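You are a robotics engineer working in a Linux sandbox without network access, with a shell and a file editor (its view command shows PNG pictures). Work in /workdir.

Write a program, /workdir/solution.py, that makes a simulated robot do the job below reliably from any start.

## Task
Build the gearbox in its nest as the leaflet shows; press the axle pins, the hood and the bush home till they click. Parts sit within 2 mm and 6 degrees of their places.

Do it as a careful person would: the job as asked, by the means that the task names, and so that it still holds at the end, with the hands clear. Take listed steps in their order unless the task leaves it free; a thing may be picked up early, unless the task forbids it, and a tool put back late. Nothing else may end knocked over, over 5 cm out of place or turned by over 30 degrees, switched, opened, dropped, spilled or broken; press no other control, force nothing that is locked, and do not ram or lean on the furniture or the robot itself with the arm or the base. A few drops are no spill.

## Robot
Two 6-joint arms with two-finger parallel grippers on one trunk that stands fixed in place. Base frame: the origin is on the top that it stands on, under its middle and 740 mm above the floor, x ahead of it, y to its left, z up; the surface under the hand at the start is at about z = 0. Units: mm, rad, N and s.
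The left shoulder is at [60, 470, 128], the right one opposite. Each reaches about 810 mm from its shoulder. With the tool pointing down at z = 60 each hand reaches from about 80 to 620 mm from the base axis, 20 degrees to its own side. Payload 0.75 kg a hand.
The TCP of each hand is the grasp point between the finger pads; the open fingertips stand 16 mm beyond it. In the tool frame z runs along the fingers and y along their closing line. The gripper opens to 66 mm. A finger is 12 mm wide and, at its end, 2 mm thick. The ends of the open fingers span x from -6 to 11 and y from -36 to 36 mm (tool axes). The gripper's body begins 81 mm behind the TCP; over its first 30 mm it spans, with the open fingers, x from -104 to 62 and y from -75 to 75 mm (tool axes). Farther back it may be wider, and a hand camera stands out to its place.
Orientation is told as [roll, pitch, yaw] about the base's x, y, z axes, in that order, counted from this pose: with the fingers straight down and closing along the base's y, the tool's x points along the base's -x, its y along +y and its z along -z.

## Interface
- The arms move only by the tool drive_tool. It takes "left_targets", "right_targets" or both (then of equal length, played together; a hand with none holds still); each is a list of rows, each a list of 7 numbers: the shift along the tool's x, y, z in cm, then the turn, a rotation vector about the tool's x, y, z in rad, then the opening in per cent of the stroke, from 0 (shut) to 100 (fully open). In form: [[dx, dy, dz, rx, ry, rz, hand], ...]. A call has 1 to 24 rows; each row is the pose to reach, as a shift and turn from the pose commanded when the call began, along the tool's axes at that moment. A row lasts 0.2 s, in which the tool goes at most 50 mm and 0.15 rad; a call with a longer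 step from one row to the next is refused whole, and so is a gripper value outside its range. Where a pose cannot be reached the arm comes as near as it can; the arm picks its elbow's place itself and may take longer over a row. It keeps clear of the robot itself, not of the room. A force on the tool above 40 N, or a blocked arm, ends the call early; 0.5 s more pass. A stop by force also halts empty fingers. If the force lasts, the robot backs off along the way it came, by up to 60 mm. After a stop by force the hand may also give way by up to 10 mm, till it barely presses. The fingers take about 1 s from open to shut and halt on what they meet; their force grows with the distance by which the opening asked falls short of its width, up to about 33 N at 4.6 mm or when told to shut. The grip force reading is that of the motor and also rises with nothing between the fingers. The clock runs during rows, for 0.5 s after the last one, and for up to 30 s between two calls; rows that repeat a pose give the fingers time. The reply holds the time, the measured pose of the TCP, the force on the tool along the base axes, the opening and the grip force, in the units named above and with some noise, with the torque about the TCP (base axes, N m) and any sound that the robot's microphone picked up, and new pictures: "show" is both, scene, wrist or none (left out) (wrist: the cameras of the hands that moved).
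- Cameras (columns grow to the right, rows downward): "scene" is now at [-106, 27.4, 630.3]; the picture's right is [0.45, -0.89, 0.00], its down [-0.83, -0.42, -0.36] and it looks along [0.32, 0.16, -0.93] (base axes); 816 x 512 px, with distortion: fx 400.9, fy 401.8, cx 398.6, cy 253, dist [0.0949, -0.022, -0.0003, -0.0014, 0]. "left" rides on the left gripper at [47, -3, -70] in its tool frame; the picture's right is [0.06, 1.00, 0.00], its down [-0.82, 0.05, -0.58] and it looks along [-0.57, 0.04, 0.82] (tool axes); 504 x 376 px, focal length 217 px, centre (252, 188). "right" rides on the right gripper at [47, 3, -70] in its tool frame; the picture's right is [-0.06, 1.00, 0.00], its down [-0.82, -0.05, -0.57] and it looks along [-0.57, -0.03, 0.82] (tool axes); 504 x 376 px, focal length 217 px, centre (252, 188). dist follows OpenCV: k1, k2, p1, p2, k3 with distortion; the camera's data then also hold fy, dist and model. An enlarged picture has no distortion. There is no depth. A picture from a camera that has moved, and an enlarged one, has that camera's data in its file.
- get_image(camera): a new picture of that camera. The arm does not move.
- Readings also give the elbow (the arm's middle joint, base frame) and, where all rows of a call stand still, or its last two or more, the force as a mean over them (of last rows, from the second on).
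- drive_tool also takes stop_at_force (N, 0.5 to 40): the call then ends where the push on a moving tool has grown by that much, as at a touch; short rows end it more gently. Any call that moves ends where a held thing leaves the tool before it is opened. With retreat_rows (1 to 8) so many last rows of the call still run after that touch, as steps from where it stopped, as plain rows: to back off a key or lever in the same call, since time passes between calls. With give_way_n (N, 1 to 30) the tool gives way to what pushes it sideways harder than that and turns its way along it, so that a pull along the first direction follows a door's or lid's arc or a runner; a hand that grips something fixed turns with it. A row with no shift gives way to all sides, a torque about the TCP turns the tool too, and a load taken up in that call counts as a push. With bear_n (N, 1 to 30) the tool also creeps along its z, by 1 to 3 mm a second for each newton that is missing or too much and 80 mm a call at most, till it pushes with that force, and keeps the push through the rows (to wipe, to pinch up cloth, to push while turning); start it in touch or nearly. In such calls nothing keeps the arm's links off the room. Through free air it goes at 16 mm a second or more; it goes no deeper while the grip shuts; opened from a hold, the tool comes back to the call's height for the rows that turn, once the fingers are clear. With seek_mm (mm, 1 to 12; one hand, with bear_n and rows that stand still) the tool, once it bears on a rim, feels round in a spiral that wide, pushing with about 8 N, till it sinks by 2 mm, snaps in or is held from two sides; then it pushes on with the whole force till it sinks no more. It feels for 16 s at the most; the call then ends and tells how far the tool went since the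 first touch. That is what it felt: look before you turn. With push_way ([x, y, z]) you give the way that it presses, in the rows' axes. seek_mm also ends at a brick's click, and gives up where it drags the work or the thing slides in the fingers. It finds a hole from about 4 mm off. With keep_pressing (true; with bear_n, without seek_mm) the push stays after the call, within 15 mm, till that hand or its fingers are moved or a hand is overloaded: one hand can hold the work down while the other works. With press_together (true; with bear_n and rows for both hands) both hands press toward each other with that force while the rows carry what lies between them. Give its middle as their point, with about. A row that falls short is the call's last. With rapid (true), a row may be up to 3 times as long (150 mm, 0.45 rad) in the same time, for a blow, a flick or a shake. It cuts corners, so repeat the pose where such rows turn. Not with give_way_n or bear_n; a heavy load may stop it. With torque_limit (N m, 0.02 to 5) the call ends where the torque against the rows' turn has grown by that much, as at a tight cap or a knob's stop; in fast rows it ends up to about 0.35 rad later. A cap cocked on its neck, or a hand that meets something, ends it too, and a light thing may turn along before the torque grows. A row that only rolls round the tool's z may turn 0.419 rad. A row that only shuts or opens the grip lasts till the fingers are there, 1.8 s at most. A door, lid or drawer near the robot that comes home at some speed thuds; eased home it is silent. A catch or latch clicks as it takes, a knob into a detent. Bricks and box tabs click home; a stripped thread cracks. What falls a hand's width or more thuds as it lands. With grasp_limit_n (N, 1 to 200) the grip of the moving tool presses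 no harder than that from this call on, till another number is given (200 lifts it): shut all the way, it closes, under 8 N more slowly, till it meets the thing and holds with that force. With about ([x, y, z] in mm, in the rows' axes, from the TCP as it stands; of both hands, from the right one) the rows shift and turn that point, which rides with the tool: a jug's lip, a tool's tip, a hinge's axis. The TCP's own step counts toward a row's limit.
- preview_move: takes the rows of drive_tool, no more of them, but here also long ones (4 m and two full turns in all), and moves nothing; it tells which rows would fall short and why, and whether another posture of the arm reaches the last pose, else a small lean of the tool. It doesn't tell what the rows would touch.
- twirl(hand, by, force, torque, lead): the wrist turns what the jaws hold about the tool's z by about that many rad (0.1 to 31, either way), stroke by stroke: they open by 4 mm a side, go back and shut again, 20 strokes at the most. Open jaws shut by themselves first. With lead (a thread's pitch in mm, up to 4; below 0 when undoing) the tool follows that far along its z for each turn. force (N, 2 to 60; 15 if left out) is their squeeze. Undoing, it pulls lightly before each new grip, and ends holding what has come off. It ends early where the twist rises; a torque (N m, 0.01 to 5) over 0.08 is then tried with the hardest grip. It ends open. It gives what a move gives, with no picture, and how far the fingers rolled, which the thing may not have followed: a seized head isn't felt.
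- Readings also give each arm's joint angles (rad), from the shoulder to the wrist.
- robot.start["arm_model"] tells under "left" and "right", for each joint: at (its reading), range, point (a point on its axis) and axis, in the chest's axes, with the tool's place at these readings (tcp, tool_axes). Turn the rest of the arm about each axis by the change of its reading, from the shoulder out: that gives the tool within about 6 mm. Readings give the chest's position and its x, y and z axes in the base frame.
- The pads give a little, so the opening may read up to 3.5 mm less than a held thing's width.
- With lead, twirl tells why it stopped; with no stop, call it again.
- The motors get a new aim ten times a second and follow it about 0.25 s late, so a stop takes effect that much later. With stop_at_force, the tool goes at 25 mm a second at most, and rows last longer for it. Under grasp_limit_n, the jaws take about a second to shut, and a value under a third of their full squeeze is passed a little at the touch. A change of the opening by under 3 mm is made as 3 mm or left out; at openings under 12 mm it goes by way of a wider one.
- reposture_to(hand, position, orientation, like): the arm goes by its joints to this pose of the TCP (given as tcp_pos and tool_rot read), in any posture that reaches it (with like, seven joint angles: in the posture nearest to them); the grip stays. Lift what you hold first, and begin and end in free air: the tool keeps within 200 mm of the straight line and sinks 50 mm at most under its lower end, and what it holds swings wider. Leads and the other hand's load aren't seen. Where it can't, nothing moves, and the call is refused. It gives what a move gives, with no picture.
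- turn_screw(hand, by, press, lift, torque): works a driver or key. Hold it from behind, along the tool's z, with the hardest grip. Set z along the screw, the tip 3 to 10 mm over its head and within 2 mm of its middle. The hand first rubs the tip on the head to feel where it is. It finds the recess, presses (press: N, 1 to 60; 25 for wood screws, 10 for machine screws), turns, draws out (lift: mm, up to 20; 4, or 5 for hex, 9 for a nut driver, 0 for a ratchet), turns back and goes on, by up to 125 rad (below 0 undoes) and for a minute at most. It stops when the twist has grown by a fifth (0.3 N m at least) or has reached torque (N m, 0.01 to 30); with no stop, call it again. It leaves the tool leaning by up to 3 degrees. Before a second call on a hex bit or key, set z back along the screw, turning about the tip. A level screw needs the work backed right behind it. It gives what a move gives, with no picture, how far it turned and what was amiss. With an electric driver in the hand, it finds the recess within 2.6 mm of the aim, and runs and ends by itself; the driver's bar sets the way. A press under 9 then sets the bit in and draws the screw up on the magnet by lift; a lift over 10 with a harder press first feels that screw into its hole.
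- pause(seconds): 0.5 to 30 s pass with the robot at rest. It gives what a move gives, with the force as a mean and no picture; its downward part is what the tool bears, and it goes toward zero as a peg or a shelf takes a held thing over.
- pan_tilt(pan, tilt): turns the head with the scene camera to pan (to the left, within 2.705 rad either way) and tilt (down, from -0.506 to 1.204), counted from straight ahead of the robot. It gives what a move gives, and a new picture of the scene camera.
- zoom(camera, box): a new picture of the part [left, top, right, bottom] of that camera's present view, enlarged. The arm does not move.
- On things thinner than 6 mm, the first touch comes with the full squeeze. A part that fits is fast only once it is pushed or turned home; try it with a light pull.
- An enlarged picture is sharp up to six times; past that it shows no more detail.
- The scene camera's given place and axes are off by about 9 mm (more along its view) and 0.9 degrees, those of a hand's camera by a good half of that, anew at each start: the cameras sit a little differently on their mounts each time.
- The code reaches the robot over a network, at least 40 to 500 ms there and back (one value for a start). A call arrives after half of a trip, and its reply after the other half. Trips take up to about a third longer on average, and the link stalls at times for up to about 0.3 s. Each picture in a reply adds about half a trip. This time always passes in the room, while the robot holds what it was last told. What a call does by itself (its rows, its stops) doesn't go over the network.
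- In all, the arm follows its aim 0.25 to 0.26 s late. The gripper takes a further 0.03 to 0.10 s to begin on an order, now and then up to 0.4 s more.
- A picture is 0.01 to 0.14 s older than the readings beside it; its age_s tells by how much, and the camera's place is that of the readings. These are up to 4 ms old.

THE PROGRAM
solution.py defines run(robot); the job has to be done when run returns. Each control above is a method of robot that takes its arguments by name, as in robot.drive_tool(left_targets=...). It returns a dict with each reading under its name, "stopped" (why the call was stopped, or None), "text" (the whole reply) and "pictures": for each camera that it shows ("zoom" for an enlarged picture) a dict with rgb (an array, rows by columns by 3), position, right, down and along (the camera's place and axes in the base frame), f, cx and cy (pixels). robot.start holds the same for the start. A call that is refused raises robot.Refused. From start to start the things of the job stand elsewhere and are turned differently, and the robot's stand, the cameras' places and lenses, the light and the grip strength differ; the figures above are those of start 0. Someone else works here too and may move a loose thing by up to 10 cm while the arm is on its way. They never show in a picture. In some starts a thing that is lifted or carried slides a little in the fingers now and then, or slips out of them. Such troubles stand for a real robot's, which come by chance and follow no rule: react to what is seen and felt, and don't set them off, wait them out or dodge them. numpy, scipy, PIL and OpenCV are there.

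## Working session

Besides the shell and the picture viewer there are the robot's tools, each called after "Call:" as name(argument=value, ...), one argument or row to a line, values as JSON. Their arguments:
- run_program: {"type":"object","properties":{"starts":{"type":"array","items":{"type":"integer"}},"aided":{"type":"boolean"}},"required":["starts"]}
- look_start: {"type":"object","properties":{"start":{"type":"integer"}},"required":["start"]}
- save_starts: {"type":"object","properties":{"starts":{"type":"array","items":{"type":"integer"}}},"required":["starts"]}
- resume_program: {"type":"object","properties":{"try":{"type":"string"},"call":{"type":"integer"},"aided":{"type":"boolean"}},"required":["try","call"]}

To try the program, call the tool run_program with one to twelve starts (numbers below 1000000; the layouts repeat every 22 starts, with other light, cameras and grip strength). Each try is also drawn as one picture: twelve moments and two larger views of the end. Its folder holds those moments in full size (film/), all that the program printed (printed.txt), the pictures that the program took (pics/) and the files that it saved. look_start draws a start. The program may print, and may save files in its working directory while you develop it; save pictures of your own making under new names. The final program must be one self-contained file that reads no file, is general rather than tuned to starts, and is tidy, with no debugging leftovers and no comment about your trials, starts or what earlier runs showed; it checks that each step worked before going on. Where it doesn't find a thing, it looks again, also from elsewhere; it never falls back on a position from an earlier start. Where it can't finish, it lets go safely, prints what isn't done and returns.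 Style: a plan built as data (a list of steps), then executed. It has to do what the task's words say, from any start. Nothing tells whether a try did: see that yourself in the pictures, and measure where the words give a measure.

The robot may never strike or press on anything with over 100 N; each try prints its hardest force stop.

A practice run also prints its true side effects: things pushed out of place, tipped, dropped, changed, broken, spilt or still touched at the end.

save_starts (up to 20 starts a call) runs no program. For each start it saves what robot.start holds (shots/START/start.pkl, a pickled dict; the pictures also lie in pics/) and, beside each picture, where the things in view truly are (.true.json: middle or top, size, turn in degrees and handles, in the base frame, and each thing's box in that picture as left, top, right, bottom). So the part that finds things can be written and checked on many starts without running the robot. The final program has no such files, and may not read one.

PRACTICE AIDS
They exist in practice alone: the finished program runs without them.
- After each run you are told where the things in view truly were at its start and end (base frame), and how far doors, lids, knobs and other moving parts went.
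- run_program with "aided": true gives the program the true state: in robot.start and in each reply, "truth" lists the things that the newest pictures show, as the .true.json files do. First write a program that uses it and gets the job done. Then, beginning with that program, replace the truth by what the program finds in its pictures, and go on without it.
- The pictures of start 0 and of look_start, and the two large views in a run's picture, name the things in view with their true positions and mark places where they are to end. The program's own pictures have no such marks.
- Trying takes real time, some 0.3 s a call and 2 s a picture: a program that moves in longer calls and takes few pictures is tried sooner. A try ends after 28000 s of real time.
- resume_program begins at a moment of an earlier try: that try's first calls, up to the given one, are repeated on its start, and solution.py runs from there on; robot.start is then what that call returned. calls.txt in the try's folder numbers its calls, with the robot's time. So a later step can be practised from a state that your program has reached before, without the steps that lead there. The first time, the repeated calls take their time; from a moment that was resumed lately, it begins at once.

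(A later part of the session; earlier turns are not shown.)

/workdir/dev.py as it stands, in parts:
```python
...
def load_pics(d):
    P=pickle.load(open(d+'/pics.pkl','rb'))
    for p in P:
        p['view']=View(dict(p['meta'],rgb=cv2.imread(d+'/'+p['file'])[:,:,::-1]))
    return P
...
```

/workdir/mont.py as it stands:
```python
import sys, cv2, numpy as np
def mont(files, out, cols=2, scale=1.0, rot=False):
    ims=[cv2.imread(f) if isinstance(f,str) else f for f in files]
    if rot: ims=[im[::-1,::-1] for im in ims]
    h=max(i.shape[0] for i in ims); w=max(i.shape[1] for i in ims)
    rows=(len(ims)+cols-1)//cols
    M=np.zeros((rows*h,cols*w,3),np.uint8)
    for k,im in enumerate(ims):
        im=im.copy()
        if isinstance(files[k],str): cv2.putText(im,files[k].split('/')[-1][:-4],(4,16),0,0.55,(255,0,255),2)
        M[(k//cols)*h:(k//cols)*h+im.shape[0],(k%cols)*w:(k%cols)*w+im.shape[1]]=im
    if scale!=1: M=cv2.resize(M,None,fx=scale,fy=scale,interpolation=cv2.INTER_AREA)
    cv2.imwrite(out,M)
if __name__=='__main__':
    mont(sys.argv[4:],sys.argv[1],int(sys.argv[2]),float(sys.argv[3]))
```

```bash
cd /workdir && cat exp/e9.py exp/e6.py exp/devlog.py dev.py exp/e10.py
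```

```text
note=say
def facing(t): return yaw_of(t@pose(rot=TOOL_DOWN))
class Job:
    def __init__(self,robot):
        self.robot=robot; self.hands=[Hand(robot,'right'),Hand(robot,'left')]; self.parts=make_parts()
    def assembly(self,nest=True):
        sh=Shape()
        if nest: sh.add(nest_shape(),pose((0,0,-NEST_FLOOR)))
        for p in self.parts.values():
            if p.seated: sh.add(p.shape,p.seat)
        return sh.done()
    def spot(self,hand,shape,guess,reach,span,prior,yaws=(0,),point=None,others=(),name=''):
        view=hand.look(); views=[view]
        scale=view.f/norm(guess[:3,3]-view.frame[:3,3])
        if reach>3:
            slack=max(2,min(5,reach*scale/8)); st=slack/scale*0.6
            c=sweep(shape,[nudged(guess,np.r_[0,0,0,0,0,a]) for a in yaws],lattice(np.eye(3)[:2],(reach,reach),(st,st)),view,slack,4)
            fit=best_of(refine(shape,T,views,prior,max(2,2*slack/scale),others) for T in c)
        else: fit=refine(shape,guess,views,prior,reach,others)
        views.append(hand.look(carry(fit.pose,shape.middle if point is None else point),span))
        fit=refine(shape,fit.pose,views,prior,1.5,others,anchor=guess)
        say('  spot',name,fit.score,fit.count,gap(fit.pose,guess)*DEG,'pic',views[-1].n); mark('spot',views,[(name,fit.pose)])
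        return fit,views
    def teeth(self,part,where,views,prior,others=()):
        turns=np.arange(4)*np.pi/2/part.symmetry if part.symmetry>2 else [0]
        return best_of(refine(part.shape,where@flat_pose(0,0,0,a),views,prior,1.5,others) for a in turns)
    def pick(self,hand,part,yaw):
        say('PICK',part.name,hand.side,self.robot.n)
        G=lambda:downward(carry(part.pose,(0,0,part.hold)),yaw if part.round else yaw_of(part.pose)+yaw)
        hand.jaws=min(100,(part.width+14)/STROKE*100)
        top=part.shape.high[2]-part.hold; span=min(80,2*part.shape.radius+20)
        hand.line(raised(hand.grip,max(0,80-hand.grip[2,3])));hand.line(raised(G(),70)); hand.line(raised(G(),top+25))
        prior=spread(20,20,1.5,.02,.02,.2)
        if part.name.startswith('pin'):
            rest=[(p.shape,p.pose) for p in self.parts.values() if p.name.startswith('pin') and not p.seated]
            slots={'pin 1':-35,'pin 2':0,'pin 3':35}
            sh=Shape().add(rack_shape(),np.eye(4))
            for n,x in slots.items():
                if not self.parts[n].seated: sh.add(pin_shape(),pose((x,0,0)))
            self.rack=self.spot(hand,sh.done(),self.rack,12,70,prior,(-.05,0,.05),np.array([slots[part.name],0,10.]),name='rack')[0].pose
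            part.pose=self.rack@pose((slots[part.name],0,0))
        else:
            fit,views=self.spot(hand,part.shape,part.pose,12,span,prior,np.arange(3)*2*np.pi/3/part.symmetry if part.symmetry>2 else(0,),name=part.name)
            part.pose=self.teeth(part,fit.pose,views,prior).pose
        hand.line(raised(G(),min(top,10)+4),pace=12)
        if not part.name.startswith('pin'): part.pose=self.spot(hand,part.shape,part.pose,2,span,prior,name=part.name)[0].pose
        hand.settle(raised(G(),min(top,10)+3),(1.5,2.5,.03,.03)); hand.line(raised(G(),1),pace=5)
        hand.settle(G(),(1.0,0.9,.03,.03))
        hand.set_jaws(0); say('  shut',hand.opening,hand.reply[hand.side+'_finger_force'],gap(G(),hand.grip)*DEG)
        self.held=inv(hand.grip)@part.pose; self.held[1,3]=0
        hand.line(raised(hand.grip,12),pace=4); hand.line(raised(hand.grip,75-hand.grip[2,3])); say('  up',hand.opening)
    def refit(self,hand,part,asm,first):
        g=hand.grip; span=min(90,max(45,2*part.shape.radius+15))
        views=[hand.look(),hand.look(carry(g@self.held,part.shape.middle*[1,1,0]),span)]; g=views[-1].grip
        views[0].frame=views[0].frame
        prior=in_axes(g,1.5,.4,.5,.015,.06,.1 if part.symmetry>2 else .015 if part.symmetry else 1e-4)
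        f=self.teeth(part,g@self.held,views,prior) if first else refine(part.shape,g@self.held,views,prior,1.5)
        say('  held',f.score,f.count,gap(inv(g)@f.pose,self.held)*DEG,'pic',views[-1].n); self.held=inv(g)@f.pose
        a=refine(asm,self.H,views,spread(1,1,.4,.004,.004,.01),2,[(part.shape,f.pose)])
        if not part.name in('hood','housing'): a=refine(self.assembly(False),a.pose,views,spread(.4,.4,.15,.002,.002,.006),1,[(part.shape,f.pose),(nest_shape(),raised(a.pose,-8))])
        say('  asm',a.score,a.count,gap(a.pose,self.H)*DEG); mark('held',views,[(part.name,f.pose),('assembly',a.pose)])
        return a.pose
    def place(self,hand,part,bias=(0,0)):
        say('PLACE',part.name,hand.side,self.robot.n)
        asm=self.assembly(); H=self.H; want=yaw_of(H)+(0 if hand.side=='right' else np.pi)
        seat=part.seat
        if part.symmetry!=1:
            a=wrap(want-facing(H@seat@inv(self.held))); 
            seat=seat@flat_pose(0,0,0,a if part.round else np.pi*round(a/np.pi))
        T=lambda h=0:nudged(H@seat,np.r_[bias,h,0,0,0])@inv(self.held)
        hand.line(raised(T(),max(part.entry+25,85-T()[2,3]))); hand.line(T(part.entry+8),pace=15)
        H=self.refit(hand,part,asm,True)
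        within=(0.65,1.6,.03,.2 if part.round else .012)
        for attempt in range(3):
            hand.settle(T(part.entry),(1,)+within[1:],self.held[:3,3],3.5)
            H=self.refit(hand,part,asm,False)
            hand.settle(T(part.entry),within,self.held[:3,3],3.5)
            left=lambda:gap(hand.grip@self.held,H@seat)
            inside=lambda:left()[2]<part.entry-(0.4 if norm(left()[:2])<1 else 1.5)
            hand.sink(left()[2]-part.entry+min(part.entry+1,4.5)); say('  sunk',left()*DEG,'entry',part.entry,hand.force)
            for r in (1.0,2.0):
                if inside(): break
                hand.wiggle(r); say('  wiggled',left()*DEG,hand.force)
            if inside(): break
            hand.look(carry(H@seat,(0,0,part.entry)),45)
            hand.sink(-8); say('  lifted',left()*DEG)
        bias=(0,0)
        hand.press(T(),1); say('  down',left()*DEG,hand.force,hand.clicks)
        for r in (1.0,2.0):
            if left()[2]<1.0: break
            hand.wiggle(r); say('  wiggled',left()*DEG,hand.force)
        hand.look(carry(H@seat,part.shape.middle),60)
        if part.click:
            for F in(6,12,18,25):
                if hand.clicks>self.clicks or left()[2]<-2: break
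                hand.press(hand.grip,F); say('  press',F,left()*DEG,hand.force,hand.clicks)
        self.clicks=hand.clicks
        hand.relax(); hand.set_jaws(min(66,part.width+(8 if part.click else 4))); 
        hand.line(raised(hand.grip,part.shape.high[2]-part.hold+4),pace=6); hand.line(raised(hand.grip,25))
        fit,views=self.spot(hand,part.shape,H@seat,2,min(90,2*part.shape.radius+25),spread(2,2,2,.05,.05,.1),others=[(asm,H)],name=part.name)
        part.seated=True; part.seat=seat
def from_truth(job,truth):
    names={'gear housing':'housing','worm motor':'motor','motor driver board':'driver board','gearbox hood':'hood','output bush':'bush'}
    for t in truth:
        n=names.get(t['name'],t['name']); T=flat_pose(*t['centre'][:2],t['foot_top_z'][0],np.radians(t['yaw']))
        if n=='motor': T=T@pose((-9,0,0))
        if n in job.parts: job.parts[n].pose=T
        if n=='gear parts board':
            job.rack=T@pose((-35,35,5))
            for k in range(3): job.parts['pin %d'%(k+1)].pose=job.rack@pose((35*k-35,0,0))
def run(robot):
  now=robot.start; robot=Spy(robot); robot.start=pickle.load(open('/workdir/shots/3/start.pkl','rb'))
  try:
    job=Job(robot); R,L=job.hands; job.clicks=0
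    cal=pickle.load(open('/workdir/runs/014_start3/cal.pkl','rb'))
    for h,k in((R,'R'),(L,'L')):
        h.offsets,h.mount,h.nominal,h.play=cal[k]; h.take(now); h.aim=h.q+SAG
    job.H=raised(cal['nest'],NEST_FLOOR); job.parts['housing'].seated=True
    from_truth(job,json.load(open('/workdir/shots/3/pics/000_scene.true.json'))['things'])
    P=job.parts
    last=None
    for name,hand,yaw in [('pin 1',L,-1.57),('pin 2',L,-1.57),('pin 3',L,-1.57),('motor',R,0),('driver board',R,0),('white gear',L,-1.57),('yellow gear',L,-1.57),('red gear',L,-1.57),('output gear',R,1.3),('hood',L,np.pi),('bush',R,0.7)]:
        if last is not None and last is not hand:
            s=1 if last is R else -1; last.line(downward((300,-s*300,200),s*0.6))
        last=hand; job.clicks=hand.clicks
        if name=='hood': hand.line(downward((130,200,90),-1.57))
        job.pick(hand,P[name],yaw)
        if name=='hood': hand.line(downward((130,200,90),-1.57))
        job.place(hand,P[name]); dump_state(job,name.replace(' ',''))
    R.line(downward((300,-300,200),0.6))
  finally: save()
SH=dict(nest=nest_shape(),housing=housing_shape(),pin=pin_shape(),rack=rack_shape())
def spot(hand,name,guess,reach,span,tilt=0.02,yaws=(0,),dz=(0,),zoom=True):
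    shape=SH[name]; view=hand.look(); views=[view]
    scale=view.f/norm(guess[:3,3]-view.frame[:3,3])
    prior=spread(20,20,8,tilt,tilt,0.1)
    if reach>3:
        slack=max(2,min(5,reach*scale/8)); st=slack/scale*0.6
        c=sweep(shape,[nudged(guess,np.r_[0,0,z,0,0,a]) for a in yaws for z in dz],lattice(np.eye(3)[:2],(reach,reach),(st,st)),view,slack,4)
        fit=best_of(refine(shape,T,views,prior,max(2,2*slack/scale)) for T in c)
    else: fit=refine(shape,guess,views,prior,reach)
    if zoom:
        views.append(hand.look(carry(fit.pose,shape.middle),span))
        fit=refine(shape,fit.pose,views,prior,1.5)
    say('spot',name,fit.score,fit.count,gap(fit.pose,guess)*DEG); mark('spot',views,[(name,fit.pose)])
    return fit,views
def survey(hands,nest):
    guess=nest
    for hand in hands:
        s=1 if hand.side=='right' else -1
        for k,(x,y,z,a) in enumerate([(0,0,95,0),(10,-30,60,0),(40,-20,65,0.9),(-20,0,75,-0.5),(0,40,50,0.2)]):
            hand.line(downward(nest[:3,3]+[x,s*y,z],s*(np.pi/2+a)))
            fit,views=spot(hand,'nest',nest,35 if k==0 else 10,110,0.08 if k==0 else 0.03,np.arange(-2,3)*0.04 if k==0 else (0,),(-12,0,12) if k==0 else (0,))
            hand.sightings.append((views[-1].q,inv(views[-1].grip)@fit.pose))
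            nest=calibrate(hands,guess); say(hand.side,hand.offsets*1e3,nest[:3,3],np.degrees(yaw_of(nest)))
        hand.line(downward((300,-s*300,200),s*0.6))
    for hand in hands:
        for q,seen in hand.sightings: say('res',gap(hand.chain.forward(q+hand.offsets)[0]@seen,nest)*DEG)
    return nest
def run(robot):
  robot=Spy(robot)
  try:
    R,L=Hand(robot,'right'),Hand(robot,'left')
    L.line(downward((300,300,200),-0.6))
    nest=survey([R,L],flat_pose(128,15,0,np.pi/2))
    pickle.dump(dict(nest=nest,R=(R.offsets,R.mount,R.nominal,R.play),L=(L.offsets,L.mount,L.nominal,L.play)),open('cal.pkl','wb'))
    truth={t['name']:t for t in robot.start['truth']}
    t=truth['gear housing']; H=flat_pose(*t['centre'][:2],t['foot_top_z'][0],np.radians(t['yaw']))
    G=downward((0,0,2.5),0)
    R.line(raised(H@G,90)); R.line(raised(H@G,55))
    H=spot(R,'housing',H,15,90)[0].pose
    R.line(raised(H@G,20)); H=spot(R,'housing',H,3,80)[0].pose
    say(R.settle(raised(H@G,18),(1,2,.02,.02)),gap(raised(H@G,18),R.grip)*DEG)
    R.line(H@G,pace=8); say(gap(H@G,R.grip)*DEG); say(R.settle(H@G,(1.2,1,.02,.02)),gap(H@G,R.grip)*DEG)
    H=spot(R,'housing',H,2,80)[0].pose
    R.set_jaws(0); say('shut',R.opening,R.reply['right_finger_force'],gap(H@G,R.grip)*DEG)
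    held=inv(R.grip)@H
    R.line(raised(R.grip,60),pace=15); say('up',R.opening)
    held2=inv(R.grip)@spot(R,'housing',R.grip@held,3,80,0.06)[0].pose; say('held',gap(held2,held)*DEG)
    held=held2
    seat=raised(nest,NEST_FLOOR)
    R.line(raised(seat@inv(held),55)); R.line(raised(seat@inv(held),12),pace=15)
    for k in range(2):
        say(R.settle(raised(seat@inv(held),9),(0.6,1.5,.02,.01)),gap(raised(seat@inv(held),9),R.grip)*DEG)
        fit,views=spot(R,'housing',R.grip@held,3,80,0.06); held=inv(views[-1].grip)@fit.pose
        nf=refine(SH['nest'],nest,views,spread(2,2,1,.005,.005,.01),2,others=[(SH['housing'],fit.pose)]); mark('nest',views,[('nest',nf.pose),('housing',fit.pose)])
        say('nest',nf.score,gap(nf.pose,nest)*DEG); seat=raised(nf.pose,NEST_FLOOR)
    say(R.settle(raised(seat@inv(held),8),(0.6,1.5,.02,.01)))
    R.press(seat@inv(held),3); say('pressed',gap(R.grip@held,seat)*DEG,R.force)
    R.relax(); say('relaxed',gap(R.grip@held,seat)*DEG,R.force)
    R.set_jaws(66); R.line(raised(R.grip,45))
    H=spot(R,'housing',seat,3,80)[0].pose
    R.line(downward((300,-300,200),0.6))
  finally: save()


import pickle, time, json
LOG=[];PICS=[];FITS=[]
def strip(r):
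    return {k:v for k,v in r.items() if k not in('pictures','truth','arm_model')}
_out=open('out.txt','w')
def say(*a):
    print(*[np.round(x,2) if isinstance(x,(np.ndarray,float)) else x for x in a],file=_out,flush=True)
np.set_printoptions(suppress=True,linewidth=200)
DEG=np.array([1,1,1,57.3,57.3,57.3])
_view_init=View.__init__
def _vi(s,picture):
    _view_init(s,picture); s.n=len(PICS); cv2.imwrite(f'p{s.n:03d}.png',picture['rgb'][:,:,::-1])
    PICS.append(dict(file=f'p{s.n:03d}.png',meta={a:b for a,b in picture.items() if a!='rgb'},v=s,log=len(LOG)))
View.__init__=_vi
class Spy:
    def __init__(s,robot): s.robot=robot; s.start=robot.start; s.Refused=robot.Refused; s.n=0
    def __getattr__(s,name):
        f=getattr(s.robot,name)
        def call(**k):
            r=f(**k); s.n+=1; LOG.append(dict(call=name,args=k,r=strip(r)))
            if r.get('stopped') or r.get('heard') or 'out of reach' in r['text']: say('   !',s.n,name,str(r.get('stopped'))[:110],r.get('heard'),[l[:150] for l in r['text'].split('\n') if 'out of reach' in l])
            return r
        return call
def mark(tag,views,items):
    FITS.append(dict(tag=tag,views=[(v.n,v.frame.copy()) for v in views],items=[(n,T.copy()) for n,T in items]))
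def save():
    for p in PICS:
        v=p.pop('v',None)
        if v is not None: p.update(frame=v.frame,grip=getattr(v,'grip',None),q=getattr(v,'q',None))
    pickle.dump(LOG,open('log.pkl','wb')); pickle.dump(PICS,open('pics.pkl','wb')); pickle.dump(FITS,open('fits.pkl','wb'))
def dump_state(job,tag):
    import sys,types
    m=sys.modules['<run_path>']=types.ModuleType('<run_path>'); m.__dict__.update(globals())
    robot=job.robot
    for o in [job,*job.hands]: o.robot=None
    for h in job.hands: h.whole.memo={}
    pickle.dump(job,open(f'state_{tag}.pkl','wb'))
    for o in [job,*job.hands]: o.robot=robot
    say('== checkpoint',tag,'call',robot.n,'clock',job.hands[0].reply['clock'],job.hands[1].reply['clock'])
import sys, glob, pickle, json, os, time
sys.path.insert(0,'/workdir/exp')
for _f in sorted(glob.glob('/workdir/src/*.py')):
    exec(compile(open(_f).read(),_f,'exec'))
from mont import mont
from plot import plot
np.set_printoptions(suppress=True,precision=2,linewidth=170)
def load_pics(d):
    P=pickle.load(open(d+'/pics.pkl','rb'))
    for p in P:
        p['view']=View(dict(p['meta'],rgb=cv2.imread(d+'/'+p['file'])[:,:,::-1]))
    return P
def load_pic(f):
    m=json.load(open(f[:-4]+'.json')); return View(dict(m,rgb=cv2.imread(f)[:,:,::-1]))
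def overlay(view,items,scale=1,gamma=1,crop=None,col=((0,0,255),(0,255,255),(255,0,255),(255,255,0)),pitch=3):
    im=view.rgb[:,:,::-1]
    if gamma!=1: im=(255*(im/255.)**gamma).astype(np.uint8)
    im=cv2.resize(im,None,fx=scale,fy=scale,interpolation=cv2.INTER_CUBIC)
    for k,(sh,T) in enumerate(items):
        e,s=edge_points(sh,T,view,pitch/scale*2,[i for j,i in enumerate(items) if j!=k],most=3000)
        if len(e)==0: continue
        px=view.project(carry(T,sh.a[e]+s[:,None]*(sh.b[e]-sh.a[e])))[0]
        for p in (px+0.5)*scale-0.5: cv2.circle(im,(int(round(p[0]*16)),int(round(p[1]*16))),10,col[k%len(col)],-1,cv2.LINE_AA,4)
    if crop: im=im[int(crop[1]*scale):int(crop[3]*scale),int(crop[0]*scale):int(crop[2]*scale)]
    return im
def grid(view,crop,scale=4,gamma=1,step=20):
    im=view.rgb[crop[1]:crop[3],crop[0]:crop[2],::-1]
    if gamma!=1: im=(255*(im/255.)**gamma).astype(np.uint8)
    im=cv2.resize(im,None,fx=scale,fy=scale,interpolation=cv2.INTER_CUBIC)
    for u in range((crop[0]//step+1)*step,crop[2],step):
        x=int((u-crop[0]+.5)*scale); cv2.line(im,(x,0),(x,8),(0,0,255)); cv2.putText(im,str(u),(x-12,20),0,0.4,(0,0,255))
    for u in range((crop[1]//step+1)*step,crop[3],step):
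        x=int((u-crop[1]+.5)*scale); cv2.line(im,(0,x),(8,x),(0,0,255)); cv2.putText(im,str(u),(10,x+4),0,0.4,(0,0,255))
    return im
def bundle(build,par,free,obs,rounds=(3,2,1.2,0.8,0.8),verbose=True,others=lambda o:()):
    """obs: list of dict(views=[..], T=pose). Fits shape parameters and every pose."""
    par=dict(par)
    for sig in rounds:
        cache={}
        def get(kw):
            key=tuple(sorted(kw.items()))
            if key not in cache:
                sh=build(**par,**kw); ds=[]
                for k in free:
                    q=dict(par); q[k]+=1e-3; s2=build(**q,**kw); ds.append(((s2.a-sh.a)/1e-3,(s2.b-sh.b)/1e-3))
                cache[key]=sh,ds
            return cache[key]
        n=len(free); H=np.eye(n)*0.5; g=np.zeros(n); keep=[]; sc=[]
        for o in obs:
            Hp=spread(50,50,50,.3,.3,.3); gp=np.zeros(6)
            if 'prior' in o: Hp=o['prior'].copy(); gp=Hp@gap(o['T0'],o['T'])
            B=np.zeros((6,n)); tot=0;cnt=0
            for v in o['views']:
                sh,ds=get(getattr(v,'kw',{}))
                s=sig*(2 if v.f>600 and sig>1 else 1.3 if v.f>600 else 1)
                pr=Probe(sh,o['T'],v,max(4,3*s),others(o),pitch=3,most=1200)
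                if not pr.count: continue
                w,m,J,b=pr.match(o['T'],s); w=w/s**2; tot+=b.sum();cnt+=pr.count
                bp=J[:,:3]@o['T'][:3,:3]
                Js=np.array([((da[pr.edge]*(1-pr.share[:,None])+db[pr.edge]*pr.share[:,None])*bp).sum(1) for da,db in ds]).T.reshape(len(w),n)
                Hp+=J.T@(J*w[:,None]); gp+=J.T@(w*m); B+=J.T@(Js*w[:,None]); H+=Js.T@(Js*w[:,None]); g+=Js.T@(w*m)
            Hi=np.linalg.inv(Hp); H-=B.T@Hi@B; g-=B.T@Hi@gp; keep.append((Hi,gp,B)); sc.append(tot/max(cnt,1)); o['score']=sc[-1]
        d=np.linalg.solve(H,g) if n else np.zeros(0)
        for k,x in zip(free,d): par[k]+=x
        for o,(Hi,gp,B) in zip(obs,keep): o['T']=nudged(o['T'],Hi@(gp-B@d))
    if verbose: print('score',np.round(np.mean(sc),3),' '.join(f'{k}={par[k]:.2f}({s:.2f})' for k,s in zip(free,np.sqrt(np.diag(np.linalg.inv(H))))))
    return par

def tool_of(r,side): return pose(r[side+'_tcp_pos'],Rotation.from_euler('xyz',r[side+'_tool_rot']).as_matrix()@TOOL_DOWN)

def calib(P):
    """give every picture its calibrated frame (zoom pictures share the pose of the full picture's camera)"""
    for p in P:
        p['view'].frame=p['frame']
    return P
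def tri(P,T,*obs):
    A=np.zeros((3,3));b=np.zeros(3)
    for i,u,v in obs:
        V=P[i]['view']; d=unit(V.rays(np.array([u,v],float))); M=np.eye(3)-np.outer(d,d); A+=M; b+=M@V.frame[:3,3]
    x=np.linalg.solve(A,b)
    return carry(inv(T),x), [round(norm(P[i]['view'].project(x)[0]-[u,v]),1) for i,u,v in obs]
def lev(P,T,i,z,*uv):
    V=P[i]['view']; f=V.frame; V.frame=inv(T)@f; out=V.on_level(np.array(uv,float),z); V.frame=f; return out
note=say
def run(robot):
  robot=Spy(robot); truths=[]
  try:
    seen={t['name']:t for t in robot.start['truth']}
    for pan in(0.55,-0.55):
        r=robot.pan_tilt(pan=pan,tilt=1.204); pic=r['pictures']['scene']; v=View(pic); v.q=('full',pan)
        for t in r['truth']: seen[t['name']]=t
        for n,t in seen.items():
            c=np.array(t['centre'])
            if (c[1]>0)!=(pan>0) or n in('axle pin','housing parts board','gearbox leaflet','white gear','red gear','yellow gear'): continue
            u=v.project(c)[0]; k=3 if max(t['size'])>100 else 6
            box=np.array([v.width,v.height])/k; c0=np.clip(u-box/2,0,[v.width,v.height]-box)
            z=View(robot.zoom(camera='scene',box=[int(a) for a in np.r_[c0,c0+box]])['pictures']['zoom']); z.q=(n,pan)
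    for pan in(2.7,):
        r=robot.pan_tilt(pan=pan,tilt=1.204); v=View(r['pictures']['scene']); v.q=('full',pan)
        for t in r['truth']: seen[t['name']]=t
    json.dump(seen,open('truth.json','w'))
    pickle.dump(robot.start,open('start.pkl','wb'))
  finally: save()
```

View /workdir/start0/pics/000_scene.png

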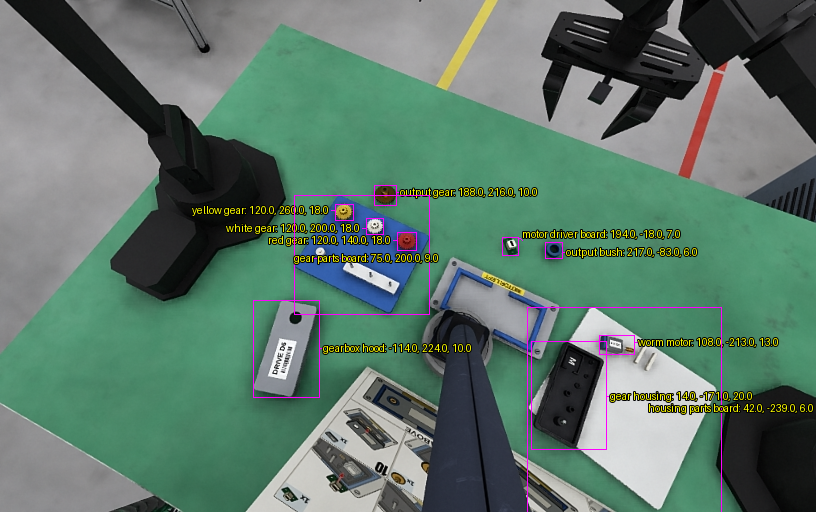

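```bash
cd /workdir && ls runs | tail -20 && cat mont.py && cat > /tmp/t.py <<'E'
from dev import *
P=load_pics('runs/020_start22')
for p in P: print(p['file'],p['q'],p['view'].rgb.shape,round(p['view'].f))
t=json.load(open('runs/020_start22/truth.json'))
for k,v in t.items(): print(v)
ims=[]
for s in (22,23,27,30,31,32):
    P=load_pics(f'runs/020_start{s}')
    ims+=[p['view'].rgb[:,:,::-1] for p in P if p['q'][0]=='full' and abs(p['q'][1])<1]
cv2.imwrite('v/a.png',np.vstack([np.hstack(ims[i:i+2]) for i in (0,2,6)]))
E
./r /tmp/t.py
```

```text
012_start3
013_start3
014_start3
015_start3
016_start3
017_start3
018_start3
019_start3
020_start22
020_start23
020_start24
020_start25
020_start26
020_start27
020_start28
020_start29
020_start30
020_start31
020_start32
020_start33
import sys, cv2, numpy as np
def mont(files, out, cols=2, scale=1.0, rot=False):
    ims=[cv2.imread(f) if isinstance(f,str) else f for f in files]
    if rot: ims=[im[::-1,::-1] for im in ims]
    h=max(i.shape[0] for i in ims); w=max(i.shape[1] for i in ims)
    rows=(len(ims)+cols-1)//cols
    M=np.zeros((rows*h,cols*w,3),np.uint8)
    for k,im in enumerate(ims):
        im=im.copy()
        if isinstance(files[k],str): cv2.putText(im,files[k].split('/')[-1][:-4],(4,16),0,0.55,(255,0,255),2)
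        M[(k//cols)*h:(k//cols)*h+im.shape[0],(k%cols)*w:(k%cols)*w+im.shape[1]]=im
    if scale!=1: M=cv2.resize(M,None,fx=scale,fy=scale,interpolation=cv2.INTER_AREA)
    cv2.imwrite(out,M)
if __name__=='__main__':
    mont(sys.argv[4:],sys.argv[1],int(sys.argv[2]),float(sys.argv[3]))
p000.png ('full', 0.55) (512, 816, 3) 388
p001.png ('output gear', 0.55) (510, 816, 3) 2333
p002.png ('gearbox hood', 0.55) (510, 816, 3) 1185
p003.png ('gear parts board', 0.55) (510, 816, 3) 1164
p004.png ('full', -0.55) (512, 816, 3) 388
p005.png ('gear housing', -0.55) (510, 816, 3) 1166
p006.png ('worm motor', -0.55) (510, 816, 3) 2308
p007.png ('motor driver board', -0.55) (510, 816, 3) 2335
p008.png ('output bush', -0.55) (510, 816, 3) 2338
p009.png ('full', 2.7) (512, 816, 3) 388
{'name': 'gear housing', 'centre': [14.0, -171.0, 20.0], 'size': [132.0, 58.0, 29.0], 'yaw': 179.0, 'tilt': 0, 'foot_top_z': [5.0, 34.0]}
{'name': 'white gear', 'centre': [120.0, 200.0, 18.0], 'size': [26.0, 26.0, 10.0], 'yaw': 90.0, 'tilt': 0, 'foot_top_z': [13.0, 23.0]}
{'name': 'yellow gear', 'centre': [120.0, 260.0, 18.0], 'size': [28.0, 28.0, 10.0], 'yaw': 90.0, 'tilt': 0, 'foot_top_z': [13.0, 23.0]}
{'name': 'red gear', 'centre': [120.0, 140.0, 18.0], 'size': [30.0, 30.0, 10.0], 'yaw': 90.0, 'tilt': 0, 'foot_top_z': [13.0, 23.0]}
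{'name': 'output gear', 'centre': [188.0, 216.0, 10.0], 'size': [36.0, 36.0, 20.0], 'yaw': -162.0, 'tilt': 0, 'foot_top_z': [0.0, 20.0]}
{'name': 'worm motor', 'centre': [108.0, -213.0, 13.0], 'size': [44.0, 20.0, 15.0], 'yaw': -78.0, 'tilt': 0, 'foot_top_z': [5.0, 20.0]}
{'name': 'motor driver board', 'centre': [194.0, -18.0, 7.0], 'size': [30.0, 16.0, 13.0], 'yaw': 44.0, 'tilt': 0, 'foot_top_z': [0.0, 13.0]}
{'name': 'gearbox hood', 'centre': [-114.0, 224.0, 10.0], 'size': [132.0, 58.0, 20.0], 'yaw': 16.0, 'tilt': 0, 'foot_top_z': [0.0, 21.0]}
{'name': 'output bush', 'centre': [217.0, -83.0, 6.0], 'size': [25.0, 25.0, 11.0], 'yaw': -90.0, 'tilt': 0, 'foot_top_z': [0.0, 11.0]}
{'name': 'gear parts board', 'centre': [75.0, 200.0, 9.0], 'size': [180.0, 150.0, 17.0], 'yaw': 90.0, 'tilt': 0, 'foot_top_z': [0.0, 17.0]}
{'name': 'housing parts board', 'centre': [42.0, -239.0, 6.0], 'size': [190.0, 190.0, 12.0], 'yaw': 79.0, 'tilt': 0, 'foot_top_z': [0.0, 12.0]}
{'name': 'axle pin', 'centre': [40.0, 200.0, 17.0], 'size': [4.0, 4.0, 24.0], 'yaw': 90.0, 'tilt': 0, 'foot_top_z': [5.0, 29.0]}
```

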